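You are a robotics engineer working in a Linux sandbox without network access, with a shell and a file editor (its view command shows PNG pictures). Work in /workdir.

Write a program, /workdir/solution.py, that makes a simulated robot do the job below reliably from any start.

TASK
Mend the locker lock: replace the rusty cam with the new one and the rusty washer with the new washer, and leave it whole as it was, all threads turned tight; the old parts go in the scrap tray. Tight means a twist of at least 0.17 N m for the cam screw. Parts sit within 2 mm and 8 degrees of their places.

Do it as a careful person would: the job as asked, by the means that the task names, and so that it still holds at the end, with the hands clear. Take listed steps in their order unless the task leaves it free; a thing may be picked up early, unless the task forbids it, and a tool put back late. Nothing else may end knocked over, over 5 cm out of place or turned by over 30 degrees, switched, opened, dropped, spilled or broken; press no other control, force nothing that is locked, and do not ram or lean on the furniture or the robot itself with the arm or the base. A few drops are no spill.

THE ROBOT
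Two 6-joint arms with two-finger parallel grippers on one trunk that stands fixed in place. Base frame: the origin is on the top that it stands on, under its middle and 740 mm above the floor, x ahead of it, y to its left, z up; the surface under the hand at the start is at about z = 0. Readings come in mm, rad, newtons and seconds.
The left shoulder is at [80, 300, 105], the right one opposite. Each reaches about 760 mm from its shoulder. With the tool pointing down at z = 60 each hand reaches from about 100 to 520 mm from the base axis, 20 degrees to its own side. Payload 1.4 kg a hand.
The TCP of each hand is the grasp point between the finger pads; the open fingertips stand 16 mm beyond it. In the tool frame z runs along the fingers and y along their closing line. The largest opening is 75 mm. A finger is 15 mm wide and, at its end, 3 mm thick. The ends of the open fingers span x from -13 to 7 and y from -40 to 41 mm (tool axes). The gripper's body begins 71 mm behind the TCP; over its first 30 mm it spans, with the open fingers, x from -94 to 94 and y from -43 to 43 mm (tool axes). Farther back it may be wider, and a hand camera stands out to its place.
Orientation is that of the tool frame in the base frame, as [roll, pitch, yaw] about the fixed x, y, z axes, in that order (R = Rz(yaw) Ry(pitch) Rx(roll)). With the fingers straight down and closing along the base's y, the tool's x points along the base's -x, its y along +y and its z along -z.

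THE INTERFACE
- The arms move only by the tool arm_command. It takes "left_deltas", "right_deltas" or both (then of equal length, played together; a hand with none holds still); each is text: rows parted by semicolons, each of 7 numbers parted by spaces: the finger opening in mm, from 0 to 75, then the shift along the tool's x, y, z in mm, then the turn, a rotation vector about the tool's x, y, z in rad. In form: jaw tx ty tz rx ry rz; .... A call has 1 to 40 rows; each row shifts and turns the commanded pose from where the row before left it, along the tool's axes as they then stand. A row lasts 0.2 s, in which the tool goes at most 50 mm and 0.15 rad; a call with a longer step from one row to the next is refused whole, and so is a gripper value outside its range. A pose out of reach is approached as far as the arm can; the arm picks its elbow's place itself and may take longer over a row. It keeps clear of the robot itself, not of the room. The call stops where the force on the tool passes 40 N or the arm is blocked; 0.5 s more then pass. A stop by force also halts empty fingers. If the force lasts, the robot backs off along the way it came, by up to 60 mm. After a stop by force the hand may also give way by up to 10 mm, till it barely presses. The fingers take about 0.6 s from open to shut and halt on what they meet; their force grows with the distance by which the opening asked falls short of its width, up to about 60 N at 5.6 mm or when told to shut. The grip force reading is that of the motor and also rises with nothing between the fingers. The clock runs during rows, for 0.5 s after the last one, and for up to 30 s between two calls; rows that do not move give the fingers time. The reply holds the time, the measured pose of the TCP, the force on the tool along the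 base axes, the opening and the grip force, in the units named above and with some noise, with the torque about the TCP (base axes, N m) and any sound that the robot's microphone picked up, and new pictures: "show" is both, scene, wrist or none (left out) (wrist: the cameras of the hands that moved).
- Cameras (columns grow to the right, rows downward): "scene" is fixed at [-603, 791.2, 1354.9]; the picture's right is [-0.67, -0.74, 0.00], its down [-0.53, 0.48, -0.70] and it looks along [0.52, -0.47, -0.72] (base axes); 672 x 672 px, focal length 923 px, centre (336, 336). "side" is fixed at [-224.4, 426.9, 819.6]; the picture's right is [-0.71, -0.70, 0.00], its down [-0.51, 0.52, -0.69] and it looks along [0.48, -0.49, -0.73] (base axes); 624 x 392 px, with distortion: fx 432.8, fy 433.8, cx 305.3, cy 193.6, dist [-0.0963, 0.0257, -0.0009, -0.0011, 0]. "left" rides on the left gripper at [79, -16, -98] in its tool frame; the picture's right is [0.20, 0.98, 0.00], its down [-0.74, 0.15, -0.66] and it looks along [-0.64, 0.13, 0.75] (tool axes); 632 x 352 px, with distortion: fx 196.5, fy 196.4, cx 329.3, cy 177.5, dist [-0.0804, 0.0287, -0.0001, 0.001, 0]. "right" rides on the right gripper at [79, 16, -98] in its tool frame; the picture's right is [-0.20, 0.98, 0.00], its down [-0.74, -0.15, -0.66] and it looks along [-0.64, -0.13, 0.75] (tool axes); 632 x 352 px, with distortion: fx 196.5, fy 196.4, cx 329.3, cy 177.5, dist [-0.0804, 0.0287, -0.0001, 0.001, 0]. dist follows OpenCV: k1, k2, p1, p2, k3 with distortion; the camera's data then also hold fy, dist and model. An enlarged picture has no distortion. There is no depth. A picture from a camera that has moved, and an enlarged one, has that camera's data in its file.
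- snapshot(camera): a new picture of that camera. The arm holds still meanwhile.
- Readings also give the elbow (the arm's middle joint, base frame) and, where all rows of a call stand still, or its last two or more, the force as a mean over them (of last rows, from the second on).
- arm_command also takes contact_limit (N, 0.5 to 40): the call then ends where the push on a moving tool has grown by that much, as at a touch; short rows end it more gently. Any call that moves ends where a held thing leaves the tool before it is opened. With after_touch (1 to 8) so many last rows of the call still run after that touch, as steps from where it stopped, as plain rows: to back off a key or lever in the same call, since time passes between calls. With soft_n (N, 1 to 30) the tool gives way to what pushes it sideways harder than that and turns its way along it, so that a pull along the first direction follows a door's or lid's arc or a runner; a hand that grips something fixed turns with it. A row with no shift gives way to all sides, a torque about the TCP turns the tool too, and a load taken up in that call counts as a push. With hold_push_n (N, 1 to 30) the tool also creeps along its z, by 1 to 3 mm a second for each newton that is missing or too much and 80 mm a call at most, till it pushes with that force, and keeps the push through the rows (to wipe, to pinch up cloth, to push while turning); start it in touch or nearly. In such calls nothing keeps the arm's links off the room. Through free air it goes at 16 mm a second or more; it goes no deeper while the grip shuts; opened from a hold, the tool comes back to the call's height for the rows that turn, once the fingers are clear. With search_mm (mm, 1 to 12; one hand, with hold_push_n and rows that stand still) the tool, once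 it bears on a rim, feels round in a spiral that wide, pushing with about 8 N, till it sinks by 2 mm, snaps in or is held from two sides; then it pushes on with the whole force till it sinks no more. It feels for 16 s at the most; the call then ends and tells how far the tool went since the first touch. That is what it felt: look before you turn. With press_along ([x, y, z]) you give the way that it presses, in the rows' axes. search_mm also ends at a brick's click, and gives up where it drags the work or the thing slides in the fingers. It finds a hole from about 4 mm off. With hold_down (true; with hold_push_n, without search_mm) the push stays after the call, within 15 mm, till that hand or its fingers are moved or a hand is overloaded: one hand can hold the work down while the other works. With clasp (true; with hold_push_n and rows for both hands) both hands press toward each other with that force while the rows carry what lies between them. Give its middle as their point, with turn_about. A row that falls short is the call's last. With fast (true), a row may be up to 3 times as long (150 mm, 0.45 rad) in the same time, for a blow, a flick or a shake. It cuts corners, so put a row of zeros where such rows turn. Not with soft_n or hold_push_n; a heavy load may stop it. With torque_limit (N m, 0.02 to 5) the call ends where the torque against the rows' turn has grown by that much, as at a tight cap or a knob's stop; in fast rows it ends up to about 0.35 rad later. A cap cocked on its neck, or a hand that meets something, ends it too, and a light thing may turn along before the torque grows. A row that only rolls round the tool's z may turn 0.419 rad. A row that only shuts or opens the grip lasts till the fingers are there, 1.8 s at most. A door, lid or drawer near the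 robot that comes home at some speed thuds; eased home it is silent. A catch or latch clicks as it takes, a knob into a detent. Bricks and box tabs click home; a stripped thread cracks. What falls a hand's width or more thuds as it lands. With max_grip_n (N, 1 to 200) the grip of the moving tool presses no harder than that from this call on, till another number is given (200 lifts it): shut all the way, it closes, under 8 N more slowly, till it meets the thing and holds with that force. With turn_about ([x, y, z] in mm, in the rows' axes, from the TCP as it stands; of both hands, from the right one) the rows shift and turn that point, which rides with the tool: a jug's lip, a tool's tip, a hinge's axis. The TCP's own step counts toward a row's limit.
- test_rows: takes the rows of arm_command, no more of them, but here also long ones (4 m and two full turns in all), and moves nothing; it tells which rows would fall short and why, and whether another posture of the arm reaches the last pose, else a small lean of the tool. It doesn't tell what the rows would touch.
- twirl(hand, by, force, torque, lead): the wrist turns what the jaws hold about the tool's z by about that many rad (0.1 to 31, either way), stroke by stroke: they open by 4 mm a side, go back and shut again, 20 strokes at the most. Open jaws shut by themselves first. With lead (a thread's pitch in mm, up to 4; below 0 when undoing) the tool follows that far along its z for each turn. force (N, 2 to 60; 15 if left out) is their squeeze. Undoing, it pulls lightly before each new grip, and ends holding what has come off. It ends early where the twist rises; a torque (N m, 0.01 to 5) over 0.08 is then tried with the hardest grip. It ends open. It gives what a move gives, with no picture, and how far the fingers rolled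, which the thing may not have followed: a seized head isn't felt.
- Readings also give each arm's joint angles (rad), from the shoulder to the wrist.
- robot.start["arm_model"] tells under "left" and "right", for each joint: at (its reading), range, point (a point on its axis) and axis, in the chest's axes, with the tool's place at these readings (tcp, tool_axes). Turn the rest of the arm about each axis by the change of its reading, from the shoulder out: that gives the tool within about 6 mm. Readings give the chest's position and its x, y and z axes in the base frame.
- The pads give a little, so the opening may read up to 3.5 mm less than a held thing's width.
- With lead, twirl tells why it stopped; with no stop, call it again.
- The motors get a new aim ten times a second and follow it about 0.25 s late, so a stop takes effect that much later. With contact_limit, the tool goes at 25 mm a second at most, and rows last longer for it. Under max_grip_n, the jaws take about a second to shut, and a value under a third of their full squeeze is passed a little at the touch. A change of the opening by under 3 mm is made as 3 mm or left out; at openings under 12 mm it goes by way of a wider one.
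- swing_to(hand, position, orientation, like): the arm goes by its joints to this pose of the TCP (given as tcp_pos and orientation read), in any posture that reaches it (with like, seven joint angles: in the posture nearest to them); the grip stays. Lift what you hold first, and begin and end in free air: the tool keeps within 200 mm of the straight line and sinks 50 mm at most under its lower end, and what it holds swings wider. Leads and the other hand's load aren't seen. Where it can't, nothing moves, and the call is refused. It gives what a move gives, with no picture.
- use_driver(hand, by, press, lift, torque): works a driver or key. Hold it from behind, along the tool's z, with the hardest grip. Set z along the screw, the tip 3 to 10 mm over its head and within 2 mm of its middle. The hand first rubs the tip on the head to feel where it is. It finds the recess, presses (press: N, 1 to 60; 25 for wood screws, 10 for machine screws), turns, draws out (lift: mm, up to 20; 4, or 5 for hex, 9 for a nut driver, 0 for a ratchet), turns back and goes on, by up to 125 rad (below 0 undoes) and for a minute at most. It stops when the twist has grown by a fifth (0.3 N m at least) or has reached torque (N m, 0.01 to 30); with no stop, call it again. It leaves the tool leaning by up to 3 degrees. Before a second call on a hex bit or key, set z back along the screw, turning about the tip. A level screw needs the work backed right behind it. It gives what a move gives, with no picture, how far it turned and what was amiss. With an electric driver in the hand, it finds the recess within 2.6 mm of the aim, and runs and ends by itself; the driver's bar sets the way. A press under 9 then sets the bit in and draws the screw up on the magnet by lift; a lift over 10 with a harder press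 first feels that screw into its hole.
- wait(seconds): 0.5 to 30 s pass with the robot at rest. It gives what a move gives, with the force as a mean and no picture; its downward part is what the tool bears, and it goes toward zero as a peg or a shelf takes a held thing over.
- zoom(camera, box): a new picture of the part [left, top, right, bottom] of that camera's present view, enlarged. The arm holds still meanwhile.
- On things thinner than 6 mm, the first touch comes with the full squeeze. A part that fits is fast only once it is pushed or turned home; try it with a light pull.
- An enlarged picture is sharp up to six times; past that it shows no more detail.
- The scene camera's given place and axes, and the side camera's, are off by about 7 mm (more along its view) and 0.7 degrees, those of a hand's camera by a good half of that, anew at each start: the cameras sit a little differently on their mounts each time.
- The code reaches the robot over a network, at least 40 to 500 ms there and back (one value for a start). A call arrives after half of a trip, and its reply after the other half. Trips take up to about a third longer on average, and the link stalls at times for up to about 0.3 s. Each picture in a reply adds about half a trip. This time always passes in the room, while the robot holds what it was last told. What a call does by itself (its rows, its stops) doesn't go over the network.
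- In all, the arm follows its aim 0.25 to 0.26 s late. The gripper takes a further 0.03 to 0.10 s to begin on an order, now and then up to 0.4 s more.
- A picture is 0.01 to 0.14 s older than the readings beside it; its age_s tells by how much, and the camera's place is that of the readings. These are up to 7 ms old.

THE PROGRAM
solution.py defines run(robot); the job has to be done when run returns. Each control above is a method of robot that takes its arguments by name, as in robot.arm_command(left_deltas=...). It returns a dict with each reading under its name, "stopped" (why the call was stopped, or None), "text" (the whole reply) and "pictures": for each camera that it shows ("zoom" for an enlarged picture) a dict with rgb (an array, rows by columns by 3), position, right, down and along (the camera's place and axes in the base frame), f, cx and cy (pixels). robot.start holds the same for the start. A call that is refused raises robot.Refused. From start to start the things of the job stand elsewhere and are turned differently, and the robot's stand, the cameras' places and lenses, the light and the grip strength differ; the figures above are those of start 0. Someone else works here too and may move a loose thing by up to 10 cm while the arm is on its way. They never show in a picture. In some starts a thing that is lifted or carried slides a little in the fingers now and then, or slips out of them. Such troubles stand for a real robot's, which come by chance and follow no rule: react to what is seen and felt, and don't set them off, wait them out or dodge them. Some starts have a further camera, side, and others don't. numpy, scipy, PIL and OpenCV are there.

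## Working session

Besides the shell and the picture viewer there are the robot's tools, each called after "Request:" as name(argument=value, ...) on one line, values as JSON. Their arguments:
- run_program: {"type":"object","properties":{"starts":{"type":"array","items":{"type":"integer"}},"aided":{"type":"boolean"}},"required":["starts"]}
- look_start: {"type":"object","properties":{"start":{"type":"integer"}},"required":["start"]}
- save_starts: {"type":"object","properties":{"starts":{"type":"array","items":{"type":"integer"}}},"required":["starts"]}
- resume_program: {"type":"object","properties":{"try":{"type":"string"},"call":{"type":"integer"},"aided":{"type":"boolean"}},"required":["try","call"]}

Start 0 reads:
time_s: 0.0
left_tcp_pos: [397.2, 291.8, 115.4]
left_orientation: [-3.119, -0.005, -3.136]
left_wrist_force: [0.3, 0.1, -0.2]
left_ft_torque: [0.0, 0.01, -0.01]
left_gripper_width: 75.1
left_grasp_force: 0.0
left_joint angles: [0.01, 0.431, 0.0, 1.337, 1.377, 1.548, 0.016]
left_elbow: [190.0, 299.0, 344.8]
right_tcp_pos: [400.3, -293.0, 122.5]
right_orientation: [3.122, -0.005, 3.134]
right_wrist_force: [-0.9, 0.6, -0.2]
right_ft_torque: [0.0, 0.0, 0.01]
right_gripper_width: 75.1
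right_grasp_force: 0.1
right_joint angles: [0.009, 0.447, 0.0, 1.288, 1.412, 1.55, 0.016]
right_elbow: [193.9, -299.0, 343.2]
chest position: [-0.1, -0.1, 105.0]
chest axes: [[1.0, 0.0, 0.0], [0.0, 1.0, 0.0], [0.0, 0.0, 1.0]]
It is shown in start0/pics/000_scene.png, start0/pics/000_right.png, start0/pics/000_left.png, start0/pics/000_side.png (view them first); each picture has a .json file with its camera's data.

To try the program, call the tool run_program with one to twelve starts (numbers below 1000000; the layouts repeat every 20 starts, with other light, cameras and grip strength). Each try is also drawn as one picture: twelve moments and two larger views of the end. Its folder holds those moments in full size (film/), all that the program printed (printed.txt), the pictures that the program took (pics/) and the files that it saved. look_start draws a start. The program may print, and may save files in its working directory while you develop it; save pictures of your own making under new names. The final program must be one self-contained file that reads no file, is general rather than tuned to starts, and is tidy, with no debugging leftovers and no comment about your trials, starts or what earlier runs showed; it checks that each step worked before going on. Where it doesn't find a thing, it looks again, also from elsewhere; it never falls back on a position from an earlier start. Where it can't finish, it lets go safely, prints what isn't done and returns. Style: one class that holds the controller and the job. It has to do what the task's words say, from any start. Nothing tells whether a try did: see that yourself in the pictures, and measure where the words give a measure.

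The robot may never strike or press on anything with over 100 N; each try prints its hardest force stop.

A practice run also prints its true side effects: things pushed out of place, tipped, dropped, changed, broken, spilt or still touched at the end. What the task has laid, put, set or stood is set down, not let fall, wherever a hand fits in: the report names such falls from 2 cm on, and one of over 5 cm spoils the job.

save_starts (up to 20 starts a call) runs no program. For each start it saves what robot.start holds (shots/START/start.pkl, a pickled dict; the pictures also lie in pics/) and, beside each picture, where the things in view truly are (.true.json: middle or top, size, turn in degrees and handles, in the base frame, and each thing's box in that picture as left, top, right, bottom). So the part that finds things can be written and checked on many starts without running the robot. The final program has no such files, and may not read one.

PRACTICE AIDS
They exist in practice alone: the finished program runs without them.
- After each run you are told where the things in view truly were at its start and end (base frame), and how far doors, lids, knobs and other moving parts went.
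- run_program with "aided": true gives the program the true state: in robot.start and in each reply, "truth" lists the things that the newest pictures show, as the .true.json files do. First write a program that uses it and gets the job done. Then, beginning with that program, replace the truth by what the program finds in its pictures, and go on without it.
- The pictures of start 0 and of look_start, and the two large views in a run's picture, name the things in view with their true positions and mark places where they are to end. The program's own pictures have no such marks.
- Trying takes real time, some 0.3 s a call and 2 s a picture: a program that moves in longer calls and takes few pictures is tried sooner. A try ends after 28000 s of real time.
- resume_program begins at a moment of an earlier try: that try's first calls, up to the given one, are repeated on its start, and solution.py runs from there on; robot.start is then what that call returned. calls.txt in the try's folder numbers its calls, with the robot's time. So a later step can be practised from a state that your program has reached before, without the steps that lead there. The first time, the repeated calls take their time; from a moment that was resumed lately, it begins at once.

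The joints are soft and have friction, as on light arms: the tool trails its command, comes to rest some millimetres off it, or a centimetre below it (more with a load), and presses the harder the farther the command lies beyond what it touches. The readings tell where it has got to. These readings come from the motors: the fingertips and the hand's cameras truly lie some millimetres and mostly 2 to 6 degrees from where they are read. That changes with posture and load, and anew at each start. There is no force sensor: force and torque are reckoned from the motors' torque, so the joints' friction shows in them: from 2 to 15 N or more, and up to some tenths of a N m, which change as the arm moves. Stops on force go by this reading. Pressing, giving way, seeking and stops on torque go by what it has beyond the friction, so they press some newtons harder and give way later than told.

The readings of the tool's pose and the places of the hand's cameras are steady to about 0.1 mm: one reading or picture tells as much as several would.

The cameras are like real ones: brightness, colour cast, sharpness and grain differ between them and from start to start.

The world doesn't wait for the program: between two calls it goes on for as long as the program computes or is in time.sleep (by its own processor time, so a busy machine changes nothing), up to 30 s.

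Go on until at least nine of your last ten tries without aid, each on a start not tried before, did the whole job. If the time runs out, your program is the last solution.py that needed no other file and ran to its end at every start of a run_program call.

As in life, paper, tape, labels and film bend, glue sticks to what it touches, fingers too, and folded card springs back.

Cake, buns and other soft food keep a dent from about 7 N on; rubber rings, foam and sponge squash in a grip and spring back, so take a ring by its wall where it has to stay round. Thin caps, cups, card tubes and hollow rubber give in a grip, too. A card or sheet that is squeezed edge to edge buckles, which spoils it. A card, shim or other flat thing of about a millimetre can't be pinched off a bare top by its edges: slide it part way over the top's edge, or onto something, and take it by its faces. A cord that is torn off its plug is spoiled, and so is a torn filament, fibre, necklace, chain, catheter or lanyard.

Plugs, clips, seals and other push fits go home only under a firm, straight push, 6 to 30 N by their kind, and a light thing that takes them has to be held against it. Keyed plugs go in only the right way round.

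```bash
cd /workdir; ls -laR . | head -50; cat start0/pics/*.json; nproc; free -g; python3 --version; pip list 2>/dev/null
```

```text
.:
total 16
drwxr-xr-x  4 agent agent 4096 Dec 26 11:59 .
drwxr-xr-x 22 root  root  4096 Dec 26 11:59 ..
drwxr-xr-x  2 agent agent 4096 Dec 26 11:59 pics
drwxr-xr-x  3 agent agent 4096 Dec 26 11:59 start0

./pics:
total 8
drwxr-xr-x 2 agent agent 4096 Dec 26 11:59 .
drwxr-xr-x 4 agent agent 4096 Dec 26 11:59 ..

./start0:
total 12
drwxr-xr-x 3 agent agent 4096 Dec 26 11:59 .
drwxr-xr-x 4 agent agent 4096 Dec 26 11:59 ..
drwxr-xr-x 2 agent agent 4096 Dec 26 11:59 pics

./start0/pics:
total 1568
drwxr-xr-x 2 agent agent   4096 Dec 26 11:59 .
drwxr-xr-x 3 agent agent   4096 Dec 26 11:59 ..
-rw-r--r-- 1 agent agent    272 Jan  1  1970 000_left.json
-rw-r--r-- 1 agent agent 283955 Jan  1  1970 000_left.png
-rw-r--r-- 1 agent agent    274 Jan  1  1970 000_right.json
-rw-r--r-- 1 agent agent 291660 Jan  1  1970 000_right.png
-rw-r--r-- 1 agent agent    197 Jan  1  1970 000_scene.json
-rw-r--r-- 1 agent agent 687158 Jan  1  1970 000_scene.png
-rw-r--r-- 1 agent agent    275 Jan  1  1970 000_side.json
-rw-r--r-- 1 agent agent 309543 Jan  1  1970 000_side.png
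{"position": [320.1, 277.4, 214.1], "right": [-0.2078, 0.9779, -0.021], "down": [0.7401, 0.1713, 0.6503], "along": [0.6395, 0.1196, -0.7594], "f": 196.5, "cx": 329.3, "cy": 177.5, "fy": 196.4, "dist": [-0.0804, 0.0287, -0.0001, 0.001, 0], "model": "radial", "age_s": 0.03}{"position": [321.8, -278.4, 220.6], "right": [0.2094, 0.9777, 0.019], "down": [0.7403, -0.1711, 0.6501], "along": [0.6389, -0.1221, -0.7596], "f": 196.5, "cx": 329.3, "cy": 177.5, "fy": 196.4, "dist": [-0.0804, 0.0287, -0.0001, 0.001, 0], "model": "radial", "age_s": 0.045}{"position": [-603.0, 791.2, 1354.9], "right": [-0.6716, -0.7409, 0.0], "down": [-0.5314, 0.4817, -0.6969], "along": [0.5163, -0.468, -0.7172], "f": 923.2, "cx": 336.0, "cy": 336.0, "age_s": 0.089}{"position": [-224.4, 426.9, 819.6], "right": [-0.7143, -0.6999, 0.0], "down": [-0.5078, 0.5182, -0.6882], "along": [0.4816, -0.4915, -0.7256], "f": 432.8, "cx": 305.3, "cy": 193.6, "fy": 433.8, "dist": [-0.0963, 0.0257, -0.0009, -0.0011, 0], "model": "radial", "age_s": 0.1}2
               total        used        free      shared  buff/cache   available
Mem:               3           0           3           0           0           3
Swap:              0           0           0
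Python 3.13.15
```

View /workdir/start0/pics/000_scene.png

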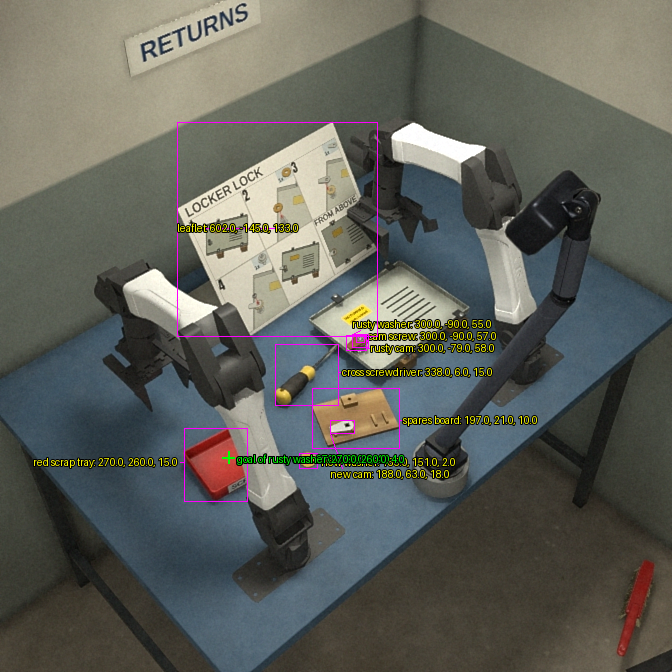

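View /workdir/start0/pics/000_right.png

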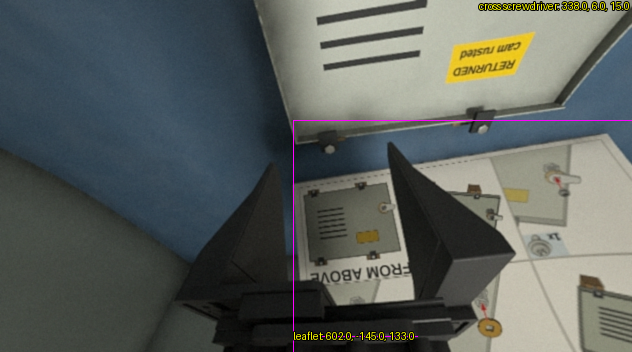

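View /workdir/start0/pics/000_left.png

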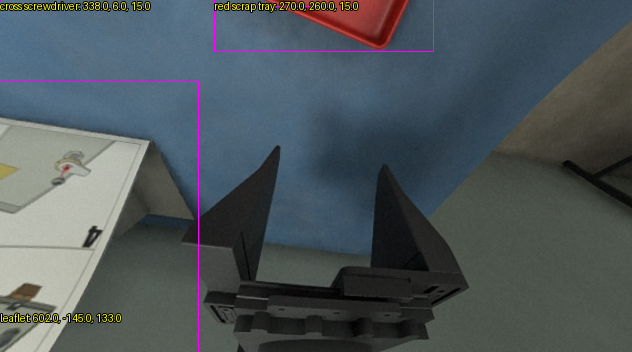

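View /workdir/start0/pics/000_side.png

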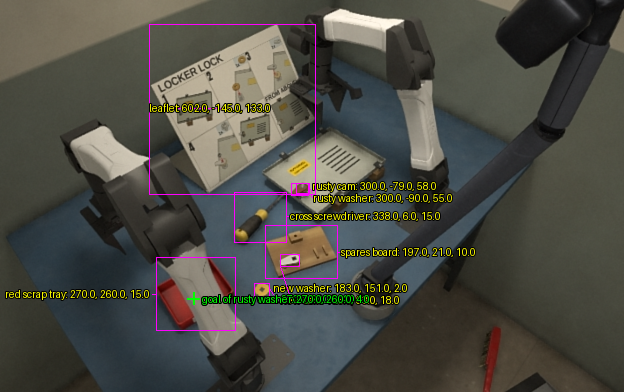

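Request:
save_starts(starts=[0,1,2,3,4,5,6,7,8,9,10,11,12,13,14,15,16,17,18,19])

```text
shots/0: start.pkl, pics/000_scene.true.json, pics/000_right.true.json, pics/000_left.true.json, pics/000_side.true.json
shots/1: start.pkl, pics/000_scene.true.json, pics/000_right.true.json, pics/000_left.true.json, pics/000_side.true.json
shots/2: start.pkl, pics/000_scene.true.json, pics/000_right.true.json, pics/000_left.true.json, pics/000_side.true.json
shots/3: start.pkl, pics/000_scene.true.json, pics/000_right.true.json, pics/000_left.true.json, pics/000_side.true.json
shots/4: start.pkl, pics/000_scene.true.json, pics/000_right.true.json, pics/000_left.true.json, pics/000_side.true.json
shots/5: start.pkl, pics/000_scene.true.json, pics/000_right.true.json, pics/000_left.true.json, pics/000_side.true.json
shots/6: start.pkl, pics/000_scene.true.json, pics/000_right.true.json, pics/000_left.true.json, pics/000_side.true.json
shots/7: start.pkl, pics/000_scene.true.json, pics/000_right.true.json, pics/000_left.true.json, pics/000_side.true.json
shots/8: start.pkl, pics/000_scene.true.json, pics/000_right.true.json, pics/000_left.true.json, pics/000_side.true.json
shots/9: start.pkl, pics/000_scene.true.json, pics/000_right.true.json, pics/000_left.true.json, pics/000_side.true.json
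shots/10: start.pkl, pics/000_scene.true.json, pics/000_right.true.json, pics/000_left.true.json, pics/000_side.true.json
shots/11: start.pkl, pics/000_scene.true.json, pics/000_right.true.json, pics/000_left.true.json, pics/000_side.true.json
shots/12: start.pkl, pics/000_scene.true.json, pics/000_right.true.json, pics/000_left.true.json, pics/000_side.true.json
shots/13: start.pkl, pics/000_scene.true.json, pics/000_right.true.json, pics/000_left.true.json, pics/000_side.true.json
shots/14: start.pkl, pics/000_scene.true.json, pics/000_right.true.json, pics/000_left.true.json, pics/000_side.true.json
shots/15: start.pkl, pics/000_scene.true.json, pics/000_right.true.json, pics/000_left.true.json, pics/000_side.true.json
shots/16: start.pkl, pics/000_scene.true.json, pics/000_right.true.json, pics/000_left.true.json, pics/000_side.true.json
shots/17: start.pkl, pics/000_scene.true.json, pics/000_right.true.json, pics/000_left.true.json, pics/000_side.true.json
shots/18: start.pkl, pics/000_scene.true.json, pics/000_right.true.json, pics/000_left.true.json, pics/000_side.true.json
shots/19: start.pkl, pics/000_scene.true.json, pics/000_right.true.json, pics/000_left.true.json, pics/000_side.true.json
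```

```bash
cd /workdir; ls -R shots/0; cat shots/0/pics/000_scene.true.json; python3 -c "
import pickle
s=pickle.load(open('shots/0/start.pkl','rb'))
for k,v in s.items():
    if k=='pictures':
        for c,p in v.items(): print(c,{a:(b if a!='rgb' else b.shape) for a,b in p.items()})
    else: print(k,repr(v))
"; python3 -c "import numpy,scipy,cv2,PIL;print(numpy.__version__,scipy.__version__,cv2.__version__,PIL.__version__)"; python3 -c "import matplotlib"; python3 -c "import torch";python3 -c "import sklearn"; which gcc cc g++
```

```text
shots/0:
pics
start.pkl

shots/0/pics:
000_left.json
000_left.png
000_left.true.json
000_right.json
000_right.png
000_right.true.json
000_scene.json
000_scene.png
000_scene.true.json
000_side.json
000_side.png
000_side.true.json
{"time_s": 0.0, "things": [{"name": "new washer", "centre": [183.0, 151.0, 2.0], "size": [32.0, 32.0, 3.0], "yaw": -78.0, "tilt": 0, "foot_top_z": [0.0, 3.0], "box": [299, 453, 317, 468]}, {"name": "new cam", "centre": [188.0, 63.0, 18.0], "size": [45.0, 24.0, 3.0], "yaw": -114.0, "tilt": 0, "foot_top_z": [16.0, 19.0], "box": [330, 420, 354, 433]}, {"name": "cam screw", "centre": [300.0, -90.0, 57.0], "size": [15.0, 15.0, 15.0], "yaw": -90.0, "tilt": 0, "foot_top_z": [50.0, 65.0], "box": [356, 336, 364, 342]}, {"name": "rusty cam", "centre": [300.0, -79.0, 58.0], "size": [45.0, 24.0, 3.0], "yaw": -90.0, "tilt": 0, "foot_top_z": [57.0, 60.0], "box": [346, 335, 366, 350]}, {"name": "rusty washer", "centre": [300.0, -90.0, 55.0], "size": [32.0, 32.0, 3.0], "yaw": -90.0, "tilt": 0, "foot_top_z": [54.0, 57.0], "box": [352, 334, 368, 347]}, {"name": "scrap tray", "top": [270.0, 260.0, 4.0], "size": [120.0, 100.0], "yaw": -98.0}, {"name": "red scrap tray", "centre": [270.0, 260.0, 15.0], "size": [130.0, 110.0, 30.0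], "yaw": -98.0, "tilt": 0, "foot_top_z": [0.0, 30.0], "box": [184, 428, 247, 501]}, {"name": "leaflet", "centre": [602.0, -145.0, 133.0], "size": [420.0, 193.0, 265.0], "yaw": -87.0, "tilt": 0, "foot_top_z": [0.0, 265.0], "box": [177, 122, 377, 336]}, {"name": "cross screwdriver", "centre": [338.0, 6.0, 15.0], "size": [204.0, 34.0, 31.0], "yaw": -78.0, "tilt": 0, "foot_top_z": [0.0, 31.0], "handles": [[326.0, 61.0, 15.0]], "box": [275, 344, 338, 405]}, {"name": "spares board", "centre": [197.0, 21.0, 10.0], "size": [140.0, 100.0, 20.0], "yaw": -114.0, "tilt": 0, "foot_top_z": [0.0, 20.0], "box": [312, 388, 399, 448]}]}stopped None
text 'time_s: 0.0\nleft_tcp_pos: [397.2, 291.8, 115.4]\nleft_orientation: [-3.119, -0.005, -3.136]\nleft_wrist_force: [0.3, 0.1, -0.2]\nleft_ft_torque: [0.0, 0.01, -0.01]\nleft_gripper_width: 75.1\nleft_grasp_force: 0.0\nleft_joint angles: [0.01, 0.431, 0.0, 1.337, 1.377, 1.548, 0.016]\nleft_elbow: [190.0, 299.0, 344.8]\nright_tcp_pos: [400.3, -293.0, 122.5]\nright_orientation: [3.122, -0.005, 3.134]\nright_wrist_force: [-0.9, 0.6, -0.2]\nright_ft_torque: [0.0, 0.0, 0.01]\nright_gripper_width: 75.1\nright_grasp_force: 0.1\nright_joint angles: [0.009, 0.447, 0.0, 1.288, 1.412, 1.55, 0.016]\nright_elbow: [193.9, -299.0, 343.2]\nchest position: [-0.1, -0.1, 105.0]\nchest axes: [[1.0, 0.0, 0.0], [0.0, 1.0, 0.0], [0.0, 0.0, 1.0]]'
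time_s 0.0
left_tcp_pos [397.2, 291.8, 115.4]
left_orientation [-3.119, -0.005, -3.136]
left_wrist_force [0.3, 0.1, -0.2]
left_ft_torque [0.0, 0.01, -0.01]
left_gripper_width 75.1
left_grasp_force 0.0
left_joint angles [0.01, 0.431, 0.0, 1.337, 1.377, 1.548, 0.016]
left_elbow [190.0, 299.0, 344.8]
right_tcp_pos [400.3, -293.0, 122.5]
right_orientation [3.122, -0.005, 3.134]
right_wrist_force [-0.9, 0.6, -0.2]
right_ft_torque [0.0, 0.0, 0.01]
right_gripper_width 75.1
right_grasp_force 0.1
right_joint angles [0.009, 0.447, 0.0, 1.288, 1.412, 1.55, 0.016]
right_elbow [193.9, -299.0, 343.2]
chest position [-0.1, -0.1, 105.0]
chest axes [[1.0, 0.0, 0.0], [0.0, 1.0, 0.0], [0.0, 0.0, 1.0]]
scene {'position': array([-603. ,  791.2, 1354.9]), 'right': array([-0.6716, -0.7409,  0.    ]), 'down': array([-0.5314,  0.4817, -0.6969]), 'along': array([ 0.5163, -0.468 , -0.7172]), 'f': 923.2, 'cx': 336.0, 'cy': 336.0, 'age_s': 0.089, 'rgb': (672, 672, 3)}
right {'position': array([ 321.8, -278.4,  220.6]), 'right': array([0.2094, 0.9777, 0.019 ]), 'down': array([ 0.7403, -0.1711,  0.6501]), 'along': array([ 0.6389, -0.1221, -0.7596]), 'f': 196.5, 'cx': 329.3, 'cy': 177.5, 'fy': 196.4, 'dist': array([-0.0804,  0.0287, -0.0001,  0.001 ,  0.    ]), 'model': 'radial', 'age_s': 0.045, 'rgb': (352, 632, 3)}
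left {'position': array([320.1, 277.4, 214.1]), 'right': array([-0.2078,  0.9779, -0.021 ]), 'down': array([0.7401, 0.1713, 0.6503]), 'along': array([ 0.6395,  0.1196, -0.7594]), 'f': 196.5, 'cx': 329.3, 'cy': 177.5, 'fy': 196.4, 'dist': array([-0.0804,  0.0287, -0.0001,  0.001 ,  0.    ]), 'model': 'radial', 'age_s': 0.03, 'rgb': (352, 632, 3)}
side {'position': array([-224.4,  426.9,  819.6]), 'right': array([-0.7143, -0.6999,  0.    ]), 'down': array([-0.5078,  0.5182, -0.6882]), 'along': array([ 0.4816, -0.4915, -0.7256]), 'f': 432.8, 'cx': 305.3, 'cy': 193.6, 'fy': 433.8, 'dist': array([-0.0963,  0.0257, -0.0009, -0.0011,  0.    ]), 'model': 'radial', 'age_s': 0.1, 'rgb': (392, 624, 3)}
arm_model {'left': {'at': [0.01117, 0.43162, 0.0, 1.3371, 1.37741, 1.54811, 0.01571], 'range': [[-2.58309, 3.01942], [-1.53589, 2.05949], [0.0, 0.0], [0.03491, 3.05433], [-1.53589, 1.53589], [0.03491, 3.10669], [-2.05949, 2.05949]], 'point': [[60.0, 300.0, -40.9], [80.0, 299.8, 0.0], [80.0, 299.8, 0.0], [190.5, 298.5, 239.8], [442.5, 295.7, 250.4], [481.6, 295.3, 176.3], [441.9, 294.9, 141.2]], 'axis': [[0.0, 0.0, -1.0], [0.0112, 0.9999, 0.0], [0.0, 0.0, 0.0], [0.0112, 0.9999, 0.0], [0.0112, 0.9999, 0.0], [0.9999, -0.0112, -0.0047], [0.0049, 0.0227, 0.9997]], 'slides': [False, False, False, False, False, False, False], 'tcp': [397.3, 291.8, 10.4], 'tool_axes': [[-1.0, -0.0046, 0.005], [-0.0047, 0.9997, -0.0226], [-0.0049, -0.0227, -0.9997]]}, 'right': {'at': [0.00838, 0.44628, 0.0, 1.2877, 1.41249, 1.55073, 0.01536], 'range': [[-2.58309, 3.01942], [-1.53589, 2.05949], [0.0, 0.0], [0.03491, 3.05433], [-1.53589, 1.53589], [0.03491, 3.10669], [-2.05949, 2.05949]], 'point': [[60.0, -300.0, -40.9], [80.0, -299.8, 0.0], [80.0, -299.8, 0.0], [194.0, -298.8, 238.2], [445.4, -296.7, 257.5], [484.6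, -296.4, 183.3], [444.9, -296.0, 148.2]], 'axis': [[0.0, 0.0, 1.0], [-0.0084, 1.0, 0.0], [0.0, 0.0, 0.0], [-0.0084, 1.0, 0.0], [-0.0084, 1.0, 0.0], [-1.0, -0.0084, 0.0049], [-0.0051, 0.0201, -0.9998]], 'slides': [False, False, False, False, False, False, False], 'tcp': [400.2, -293.1, 17.5], 'tool_axes': [[-1.0, 0.0069, 0.0052], [0.007, 0.9998, 0.0201], [-0.0051, 0.0201, -0.9998]]}}
2.3.5 1.16.1 4.12.0 12.3.0Traceback (most recent call last):
  File "<string>", line 1, in <module>
    import matplotlib
ModuleNotFoundError: No module named 'matplotlib'
Traceback (most recent call last):
  File "<string>", line 1, in <module>
    import torch
ModuleNotFoundError: No module named 'torch'
Traceback (most recent call last):
  File "<string>", line 1, in <module>
    import sklearn
ModuleNotFoundError: No module named 'sklearn'
which: no gcc in (/usr/local/sbin:/usr/local/bin:/usr/sbin:/usr/bin:/sbin:/bin)
which: no cc in (/usr/local/sbin:/usr/local/bin:/usr/sbin:/usr/bin:/sbin:/bin)
which: no g++ in (/usr/local/sbin:/usr/local/bin:/usr/sbin:/usr/bin:/sbin:/bin)
```

```bash
cd /workdir; python3 -c "
import json,pickle,numpy as np
from PIL import Image
for s in range(20):
    t=json.load(open(f'shots/{s}/pics/000_scene.true.json'))
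    d=pickle.load(open(f'shots/{s}/start.pkl','rb'))
    print(s,list(d['pictures']),d['left_tcp_pos'],d['right_tcp_pos'],d['chest position'],d['pictures']['scene']['position'],d['pictures']['scene']['f'],d['pictures']['left']['f'],d['pictures']['left']['rgb'].shape)
    for x in t['things']:
        if x['name']!='scrap tray': print('    ',x['name'],x.get('centre'),x['size'],x['yaw'],x.get('handles',''))
ims=[Image.open(f'shots/{s}/pics/000_scene.png').crop((130,100,600,570)) for s in range(20)]
for k in range(2):
  W=Image.new('RGB',(470*4,470*3))
  for i,im in enumerate(ims[k*12:k*12+12]): W.paste(im,(470*(i%4),470*(i//4)))
  W.save(f'pics/all{k}.png')
"
```

```text
0 ['scene', 'right', 'left', 'side'] [397.2, 291.8, 115.4] [400.3, -293.0, 122.5] [-0.1, -0.1, 105.0] [-603.   791.2 1354.9] 923.2 196.5 (352, 632, 3)
     new washer [183.0, 151.0, 2.0] [32.0, 32.0, 3.0] -78.0 
     new cam [188.0, 63.0, 18.0] [45.0, 24.0, 3.0] -114.0 
     cam screw [300.0, -90.0, 57.0] [15.0, 15.0, 15.0] -90.0 
     rusty cam [300.0, -79.0, 58.0] [45.0, 24.0, 3.0] -90.0 
     rusty washer [300.0, -90.0, 55.0] [32.0, 32.0, 3.0] -90.0 
     red scrap tray [270.0, 260.0, 15.0] [130.0, 110.0, 30.0] -98.0 
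     leaflet [602.0, -145.0, 133.0] [420.0, 193.0, 265.0] -87.0 
     cross screwdriver [338.0, 6.0, 15.0] [204.0, 34.0, 31.0] -78.0 [[326.0, 61.0, 15.0]]
     spares board [197.0, 21.0, 10.0] [140.0, 100.0, 20.0] -114.0 
1 ['scene', 'right', 'left', 'side'] [399.2, 291.8, 115.6] [399.0, -293.4, 122.5] [-0.0, -0.1, 105.2] [-687.  1070.8  952. ] 923.2 196.5 (352, 632, 3)
     new washer [225.0, -40.0, 2.0] [32.0, 32.0, 3.0] 34.0 
     new cam [197.0, 133.0, 18.0] [45.0, 24.0, 3.0] -108.0 
     rusty cam [300.0, -79.0, 58.0] [45.0, 24.0, 3.0] -90.0 
     red scrap tray [379.0, 275.0, 15.0] [130.0, 110.0, 30.0] -86.0 
     cross screwdriver [390.0, 47.0, 15.0] [204.0, 34.0, 31.0] -97.0 [[397.0, 103.0, 15.0]]
     spares board [210.0, 92.0, 10.0] [140.0, 100.0, 20.0] -108.0 
     leaflet [609.0, -64.0, 133.0] [420.0, 193.0, 265.0] -84.0 
2 ['scene', 'right', 'left', 'side'] [399.6, 291.2, 113.5] [398.2, -293.3, 126.1] [-0.0, 0.1, 105.0] [-326.2  297.4  845.5] 911.6 196.5 (352, 632, 3)
     new washer [187.0, 15.0, 2.0] [32.0, 32.0, 3.0] 136.0 
     new cam [258.0, -76.0, 18.0] [45.0, 24.0, 3.0] -104.0 
     cam screw [300.0, -190.0, 57.0] [15.0, 15.0, 15.0] -90.0 
     rusty cam [300.0, -179.0, 58.0] [45.0, 24.0, 3.0] -90.0 
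     rusty washer [300.0, -190.0, 55.0] [32.0, 32.0, 3.0] -90.0 
     leaflet [579.0, -312.0, 133.0] [420.0, 193.0, 265.0] -76.0 
     red scrap tray [248.0, 168.0, 15.0] [130.0, 110.0, 30.0] -59.0 
     cross screwdriver [385.0, -96.0, 15.0] [204.0, 34.0, 31.0] -86.0 [[381.0, -39.0, 15.0]]
     spares board [274.0, -116.0, 10.0] [140.0, 100.0, 20.0] -104.0 
3 ['scene', 'right', 'left', 'side'] [399.6, 291.8, 116.5] [400.8, -294.5, 123.0] [0.1, -0.1, 105.0] [-434.3 1120.6 1262.3] 923.2 196.5 (352, 632, 3)
     new washer [187.0, 101.0, 2.0] [32.0, 32.0, 3.0] -68.0 
     new cam [268.0, 174.0, 18.0] [45.0, 24.0, 3.0] -98.0 
     cam screw [300.0, -40.0, 57.0] [15.0, 15.0, 15.0] -90.0 
     rusty cam [300.0, -29.0, 58.0] [45.0, 24.0, 3.0] -90.0 
     rusty washer [300.0, -40.0, 55.0] [32.0, 32.0, 3.0] -90.0 
     red scrap tray [301.0, 326.0, 15.0] [130.0, 110.0, 30.0] -69.0 
     leaflet [574.0, -256.0, 133.0] [420.0, 193.0, 265.0] -97.0 
     spares board [288.0, 137.0, 10.0] [140.0, 100.0, 20.0] -98.0 
     cross screwdriver [383.0, 75.0, 15.0] [204.0, 34.0, 31.0] -89.0 [[382.0, 132.0, 15.0]]
4 ['scene', 'right', 'left', 'side'] [399.9, 291.7, 114.7] [400.1, -292.7, 122.4] [0.0, 0.0, 104.9] [-21.1 423.1 924.2] 822.4 196.5 (352, 632, 3)
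     new washer [191.0, -63.0, 2.0] [32.0, 32.0, 3.0] -55.0 
     new cam [267.0, -26.0, 18.0] [45.0, 24.0, 3.0] -88.0 
     cam screw [300.0, -190.0, 57.0] [15.0, 15.0, 15.0] -90.0 
     rusty cam [300.0, -179.0, 58.0] [45.0, 24.0, 3.0] -90.0 
     rusty washer [300.0, -190.0, 55.0] [32.0, 32.0, 3.0] -90.0 
     leaflet [614.0, -304.0, 133.0] [420.0, 193.0, 265.0] -94.0 
     cross screwdriver [429.0, -93.0, 15.0] [204.0, 34.0, 31.0] -90.0 [[430.0, -37.0, 15.0]]
     red scrap tray [188.0, 152.0, 15.0] [130.0, 110.0, 30.0] -64.0 
     spares board [293.0, -60.0, 10.0] [140.0, 100.0, 20.0] -88.0 
5 ['scene', 'right', 'left', 'side'] [399.0, 291.7, 108.1] [399.7, -292.3, 125.1] [0.0, -0.0, 105.0] [ -9.3 566.9 775.1] 747.0 196.5 (352, 632, 3)
     new washer [218.0, 0.0, 10.0] [32.0, 32.0, 3.0] 21.0 
     new cam [175.0, -29.0, 18.0] [45.0, 24.0, 3.0] -62.0 
     cam screw [300.0, -190.0, 57.0] [15.0, 15.0, 15.0] -90.0 
     rusty cam [300.0, -179.0, 58.0] [45.0, 24.0, 3.0] -90.0 
     rusty washer [300.0, -190.0, 55.0] [32.0, 32.0, 3.0] -90.0 
     leaflet [578.0, -308.0, 133.0] [420.0, 193.0, 265.0] -103.0 
     red scrap tray [235.0, 135.0, 15.0] [130.0, 110.0, 30.0] -110.0 
     cross screwdriver [371.0, -60.0, 15.0] [204.0, 34.0, 31.0] -81.0 [[362.0, -4.0, 15.0]]
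     spares board [213.0, -48.0, 10.0] [140.0, 100.0, 20.0] -62.0 
6 ['scene', 'right', 'left', 'side'] [398.4, 292.2, 114.6] [398.8, -292.5, 122.3] [0.2, 0.0, 105.0] [-521.5  768.5  818.4] 923.2 196.5 (352, 632, 3)
     new washer [198.0, -160.0, 8.0] [32.0, 32.0, 3.0] -116.0 
     new cam [133.0, -71.0, 18.0] [45.0, 24.0, 3.0] -60.0 
     cam screw [300.0, -190.0, 57.0] [15.0, 15.0, 15.0] -90.0 
     rusty cam [300.0, -179.0, 58.0] [45.0, 24.0, 3.0] -90.0 
     rusty washer [300.0, -190.0, 55.0] [32.0, 32.0, 3.0] -90.0 
     leaflet [567.0, -186.0, 133.0] [420.0, 193.0, 265.0] -89.0 
     red scrap tray [216.0, 159.0, 15.0] [130.0, 110.0, 30.0] -103.0 
     cross screwdriver [320.0, -43.0, 15.0] [204.0, 34.0, 31.0] -69.0 [[300.0, 10.0, 15.0]]
     spares board [172.0, -89.0, 10.0] [140.0, 100.0, 20.0] -60.0 
7 ['scene', 'right', 'left', 'side'] [400.7, 292.9, 114.6] [400.9, -292.7, 122.2] [-0.1, -0.1, 105.1] [-267.4  594.7  801.2] 723.4 196.5 (352, 632, 3)
     new washer [89.0, -18.0, 6.0] [32.0, 32.0, 3.0] 128.0 
     new cam [141.0, 71.0, 18.0] [45.0, 24.0, 3.0] -99.0 
     cam screw [300.0, -90.0, 57.0] [15.0, 15.0, 15.0] -90.0 
     rusty cam [300.0, -79.0, 58.0] [45.0, 24.0, 3.0] -90.0 
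     rusty washer [300.0, -90.0, 55.0] [32.0, 32.0, 3.0] -90.0 
     red scrap tray [304.0, 294.0, 15.0] [130.0, 110.0, 30.0] -64.0 
     leaflet [575.0, -173.0, 133.0] [420.0, 193.0, 265.0] -84.0 
     cross screwdriver [349.0, 16.0, 15.0] [204.0, 34.0, 31.0] -98.0 [[357.0, 72.0, 15.0]]
     spares board [160.0, 33.0, 10.0] [140.0, 100.0, 20.0] -99.0 
8 ['scene', 'right', 'left', 'side'] [399.5, 293.3, 115.7] [399.4, -292.7, 122.7] [0.1, -0.0, 104.9] [-141.3  884.6  963.1] 923.2 196.5 (352, 632, 3)
     new washer [238.0, -83.0, 2.0] [32.0, 32.0, 3.0] -9.0 
     new cam [122.0, 30.0, 18.0] [45.0, 24.0, 3.0] -108.0 
     cam screw [250.0, -140.0, 57.0] [15.0, 15.0, 15.0] -90.0 
     rusty cam [250.0, -129.0, 58.0] [45.0, 24.0, 3.0] -90.0 
     rusty washer [250.0, -140.0, 55.0] [32.0, 32.0, 3.0] -90.0 
     red scrap tray [359.0, 221.0, 15.0] [130.0, 110.0, 30.0] -103.0 
     leaflet [532.0, -248.0, 133.0] [420.0, 193.0, 265.0] -94.0 
     cross screwdriver [339.0, 24.0, 15.0] [204.0, 34.0, 31.0] -69.0 [[318.0, 76.0, 15.0]]
     spares board [135.0, -10.0, 10.0] [140.0, 100.0, 20.0] -108.0 
9 ['scene', 'right', 'left', 'side'] [398.4, 292.7, 116.1] [399.4, -293.4, 122.3] [0.0, -0.0, 104.7] [-576.4  654.   852.4] 923.2 196.5 (352, 632, 3)
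     new washer [193.0, -1.0, 2.0] [32.0, 32.0, 3.0] -106.0 
     new cam [227.0, 140.0, 18.0] [45.0, 24.0, 3.0] -88.0 
     cam screw [300.0, -90.0, 57.0] [15.0, 15.0, 15.0] -90.0 
     rusty cam [300.0, -79.0, 58.0] [45.0, 24.0, 3.0] -90.0 
     rusty washer [300.0, -90.0, 55.0] [32.0, 32.0, 3.0] -90.0 
     red scrap tray [313.0, 278.0, 15.0] [130.0, 110.0, 30.0] -55.0 
     spares board [253.0, 107.0, 10.0] [140.0, 100.0, 20.0] -88.0 
     cross screwdriver [369.0, 20.0, 15.0] [204.0, 34.0, 31.0] -101.0 [[379.0, 75.0, 15.0]]
     leaflet [583.0, -67.0, 133.0] [420.0, 193.0, 265.0] -85.0 
10 ['scene', 'right', 'left', 'side'] [400.0, 292.1, 115.8] [401.0, -292.6, 122.8] [0.1, 0.1, 105.2] [-238.9  495.6  843. ] 838.4 196.5 (352, 632, 3)
     new washer [173.0, 76.0, 2.0] [32.0, 32.0, 3.0] 71.0 
     new cam [247.0, 115.0, 18.0] [45.0, 24.0, 3.0] -75.0 
     cam screw [300.0, -40.0, 57.0] [15.0, 15.0, 15.0] -90.0 
     rusty cam [300.0, -29.0, 58.0] [45.0, 24.0, 3.0] -90.0 
     rusty washer [300.0, -40.0, 55.0] [32.0, 32.0, 3.0] -90.0 
     red scrap tray [313.0, 335.0, 15.0] [130.0, 110.0, 30.0] -60.0 
     leaflet [573.0, -116.0, 133.0] [420.0, 193.0, 265.0] -85.0 
     cross screwdriver [420.0, 56.0, 15.0] [204.0, 34.0, 31.0] -90.0 [[420.0, 113.0, 15.0]]
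     spares board [280.0, 88.0, 10.0] [140.0, 100.0, 20.0] -75.0 
11 ['scene', 'right', 'left', 'side'] [398.2, 292.8, 115.5] [399.6, -292.3, 122.5] [-0.2, -0.1, 104.8] [-203.4  880.   967.2] 923.2 196.5 (352, 632, 3)
     new washer [183.0, 39.0, 10.0] [32.0, 32.0, 3.0] 95.0 
     new cam [132.0, 19.0, 18.0] [45.0, 24.0, 3.0] -72.0 
     cam screw [300.0, -90.0, 57.0] [15.0, 15.0, 15.0] -90.0 
     rusty cam [300.0, -79.0, 58.0] [45.0, 24.0, 3.0] -90.0 
     rusty washer [300.0, -90.0, 55.0] [32.0, 32.0, 3.0] -90.0 
     red scrap tray [361.0, 274.0, 15.0] [130.0, 110.0, 30.0] -126.0 
     leaflet [595.0, -110.0, 133.0] [420.0, 193.0, 265.0] -95.0 
     cross screwdriver [318.0, 43.0, 15.0] [204.0, 34.0, 31.0] -90.0 [[318.0, 100.0, 15.0]]
     spares board [167.0, -6.0, 10.0] [140.0, 100.0, 20.0] -72.0 
12 ['scene', 'right', 'left', 'side'] [398.6, 291.9, 116.7] [400.5, -292.5, 123.3] [-0.1, 0.1, 105.0] [-58.1 407.7 876.5] 728.1 196.5 (352, 632, 3)
     new washer [191.0, -40.0, 2.0] [32.0, 32.0, 3.0] -123.0 
     new cam [245.0, 118.0, 18.0] [45.0, 24.0, 3.0] -97.0 
     cam screw [300.0, -90.0, 57.0] [15.0, 15.0, 15.0] -90.0 
     rusty cam [300.0, -79.0, 58.0] [45.0, 24.0, 3.0] -90.0 
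     rusty washer [300.0, -90.0, 55.0] [32.0, 32.0, 3.0] -90.0 
     red scrap tray [268.0, 262.0, 15.0] [130.0, 110.0, 30.0] -93.0 
     cross screwdriver [388.0, 86.0, 15.0] [204.0, 34.0, 31.0] -99.0 [[397.0, 142.0, 15.0]]
     leaflet [610.0, -125.0, 133.0] [420.0, 193.0, 265.0] -94.0 
     spares board [266.0, 81.0, 10.0] [140.0, 100.0, 20.0] -97.0 
13 ['scene', 'right', 'left', 'side'] [399.6, 292.2, 116.9] [398.9, -292.9, 122.6] [-0.0, 0.1, 105.0] [-53.2 495.2 839.5] 678.4 196.5 (352, 632, 3)
     new washer [170.0, -255.0, 2.0] [32.0, 32.0, 3.0] 65.0 
     new cam [184.0, -113.0, 18.0] [45.0, 24.0, 3.0] -127.0 
     cam screw [300.0, -190.0, 57.0] [15.0, 15.0, 15.0] -90.0 
     rusty cam [300.0, -179.0, 58.0] [45.0, 24.0, 3.0] -90.0 
     rusty washer [300.0, -190.0, 55.0] [32.0, 32.0, 3.0] -90.0 
     leaflet [569.0, -174.0, 133.0] [420.0, 193.0, 265.0] -89.0 
     spares board [183.0, -156.0, 10.0] [140.0, 100.0, 20.0] -127.0 
     cross screwdriver [323.0, -44.0, 15.0] [204.0, 34.0, 31.0] -86.0 [[319.0, 13.0, 15.0]]
     red scrap tray [174.0, 87.0, 15.0] [130.0, 110.0, 30.0] -71.0 
14 ['scene', 'right', 'left', 'side'] [400.1, 292.1, 115.6] [398.3, -293.5, 122.4] [0.2, 0.0, 105.0] [-47.8 547.8 837.7] 742.6 196.5 (352, 632, 3)
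     new washer [170.0, -74.0, 10.0] [32.0, 32.0, 3.0] 100.0 
     new cam [143.0, 42.0, 18.0] [45.0, 24.0, 3.0] -108.0 
     cam screw [300.0, -90.0, 57.0] [15.0, 15.0, 15.0] -90.0 
     rusty cam [300.0, -79.0, 58.0] [45.0, 24.0, 3.0] -90.0 
     rusty washer [300.0, -90.0, 55.0] [32.0, 32.0, 3.0] -90.0 
     red scrap tray [389.0, 263.0, 15.0] [130.0, 110.0, 30.0] -109.0 
     leaflet [592.0, -124.0, 133.0] [420.0, 193.0, 265.0] -89.0 
     cross screwdriver [269.0, 38.0, 15.0] [204.0, 34.0, 31.0] -86.0 [[265.0, 94.0, 15.0]]
     spares board [156.0, 2.0, 10.0] [140.0, 100.0, 20.0] -108.0 
15 ['scene', 'right', 'left', 'side'] [398.6, 292.8, 115.5] [401.1, -291.6, 122.5] [-0.1, -0.1, 105.1] [-290.5  400.7  766.9] 877.6 196.5 (352, 632, 3)
     new washer [230.0, -123.0, 2.0] [32.0, 32.0, 3.0] -147.0 
     new cam [230.0, 25.0, 18.0] [45.0, 24.0, 3.0] -89.0 
     cam screw [300.0, -190.0, 57.0] [15.0, 15.0, 15.0] -90.0 
     rusty cam [300.0, -179.0, 58.0] [45.0, 24.0, 3.0] -90.0 
     rusty washer [300.0, -190.0, 55.0] [32.0, 32.0, 3.0] -90.0 
     leaflet [600.0, -300.0, 133.0] [420.0, 193.0, 265.0] -82.0 
     cross screwdriver [406.0, -85.0, 15.0] [204.0, 34.0, 31.0] -83.0 [[399.0, -29.0, 15.0]]
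     red scrap tray [174.0, 147.0, 15.0] [130.0, 110.0, 30.0] -93.0 
     spares board [256.0, -9.0, 10.0] [140.0, 100.0, 20.0] -89.0 
16 ['scene', 'right', 'left', 'side'] [400.0, 292.6, 115.7] [398.6, -292.2, 122.7] [0.0, 0.1, 105.0] [-312.8  574.3  665.7] 725.0 196.5 (352, 632, 3)
     new washer [129.0, 21.0, 2.0] [32.0, 32.0, 3.0] 78.0 
     new cam [169.0, -2.0, 18.0] [45.0, 24.0, 3.0] -108.0 
     cam screw [300.0, -190.0, 57.0] [15.0, 15.0, 15.0] -90.0 
     rusty cam [300.0, -179.0, 58.0] [45.0, 24.0, 3.0] -90.0 
     rusty washer [300.0, -190.0, 55.0] [32.0, 32.0, 3.0] -90.0 
     leaflet [578.0, -400.0, 133.0] [420.0, 193.0, 265.0] -81.0 
     red scrap tray [235.0, 169.0, 15.0] [130.0, 110.0, 30.0] -108.0 
     cross screwdriver [397.0, 5.0, 15.0] [204.0, 34.0, 31.0] -59.0 [[368.0, 54.0, 15.0]]
     spares board [182.0, -42.0, 10.0] [140.0, 100.0, 20.0] -108.0 
17 ['scene', 'right', 'left', 'side'] [399.2, 292.2, 116.2] [399.4, -292.6, 122.3] [-0.0, 0.1, 105.0] [-317.4  655.8 1100.5] 923.2 196.5 (352, 632, 3)
     new washer [289.0, 125.0, 10.0] [32.0, 32.0, 3.0] -119.0 
     new cam [230.0, 170.0, 18.0] [45.0, 24.0, 3.0] -124.0 
     cam screw [300.0, -40.0, 57.0] [15.0, 15.0, 15.0] -90.0 
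     rusty cam [300.0, -29.0, 58.0] [45.0, 24.0, 3.0] -90.0 
     rusty washer [300.0, -40.0, 55.0] [32.0, 32.0, 3.0] -90.0 
     red scrap tray [410.0, 313.0, 15.0] [130.0, 110.0, 30.0] -110.0 
     cross screwdriver [370.0, 115.0, 15.0] [204.0, 34.0, 31.0] -89.0 [[369.0, 171.0, 15.0]]
     leaflet [554.0, -127.0, 133.0] [420.0, 193.0, 265.0] -86.0 
     spares board [232.0, 127.0, 10.0] [140.0, 100.0, 20.0] -124.0 
18 ['scene', 'right', 'left', 'side'] [400.4, 292.1, 114.1] [400.3, -292.8, 122.0] [-0.0, -0.0, 105.0] [-423.4  652.6 1013.7] 923.2 196.5 (352, 632, 3)
     new washer [174.0, -43.0, 10.0] [32.0, 32.0, 3.0] 72.0 
     new cam [195.0, 55.0, 18.0] [45.0, 24.0, 3.0] -121.0 
     cam screw [300.0, -140.0, 57.0] [15.0, 15.0, 15.0] -90.0 
     rusty cam [300.0, -129.0, 58.0] [45.0, 24.0, 3.0] -90.0 
     rusty washer [300.0, -140.0, 55.0] [32.0, 32.0, 3.0] -90.0 
     red scrap tray [355.0, 243.0, 15.0] [130.0, 110.0, 30.0] -67.0 
     leaflet [587.0, -223.0, 133.0] [420.0, 193.0, 265.0] -93.0 
     cross screwdriver [415.0, -31.0, 15.0] [204.0, 34.0, 31.0] -86.0 [[412.0, 25.0, 15.0]]
     spares board [199.0, 12.0, 10.0] [140.0, 100.0, 20.0] -121.0 
19 ['scene', 'right', 'left', 'side'] [400.7, 292.7, 114.8] [399.7, -293.0, 122.5] [0.2, -0.1, 105.0] [-180.3  913.3 1450.3] 923.2 196.5 (352, 632, 3)
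     new washer [194.0, -96.0, 2.0] [32.0, 32.0, 3.0] -67.0 
     new cam [183.0, 70.0, 18.0] [45.0, 24.0, 3.0] -58.0 
     cam screw [300.0, -90.0, 57.0] [15.0, 15.0, 15.0] -90.0 
     rusty cam [300.0, -79.0, 58.0] [45.0, 24.0, 3.0] -90.0 
     rusty washer [300.0, -90.0, 55.0] [32.0, 32.0, 3.0] -90.0 
     red scrap tray [273.0, 267.0, 15.0] [130.0, 110.0, 30.0] -101.0 
     leaflet [594.0, -134.0, 133.0] [420.0, 193.0, 265.0] -99.0 
     cross screwdriver [343.0, 36.0, 15.0] [204.0, 34.0, 31.0] -94.0 [[346.0, 92.0, 15.0]]
     spares board [223.0, 54.0, 10.0] [140.0, 100.0, 20.0] -58.0 
```

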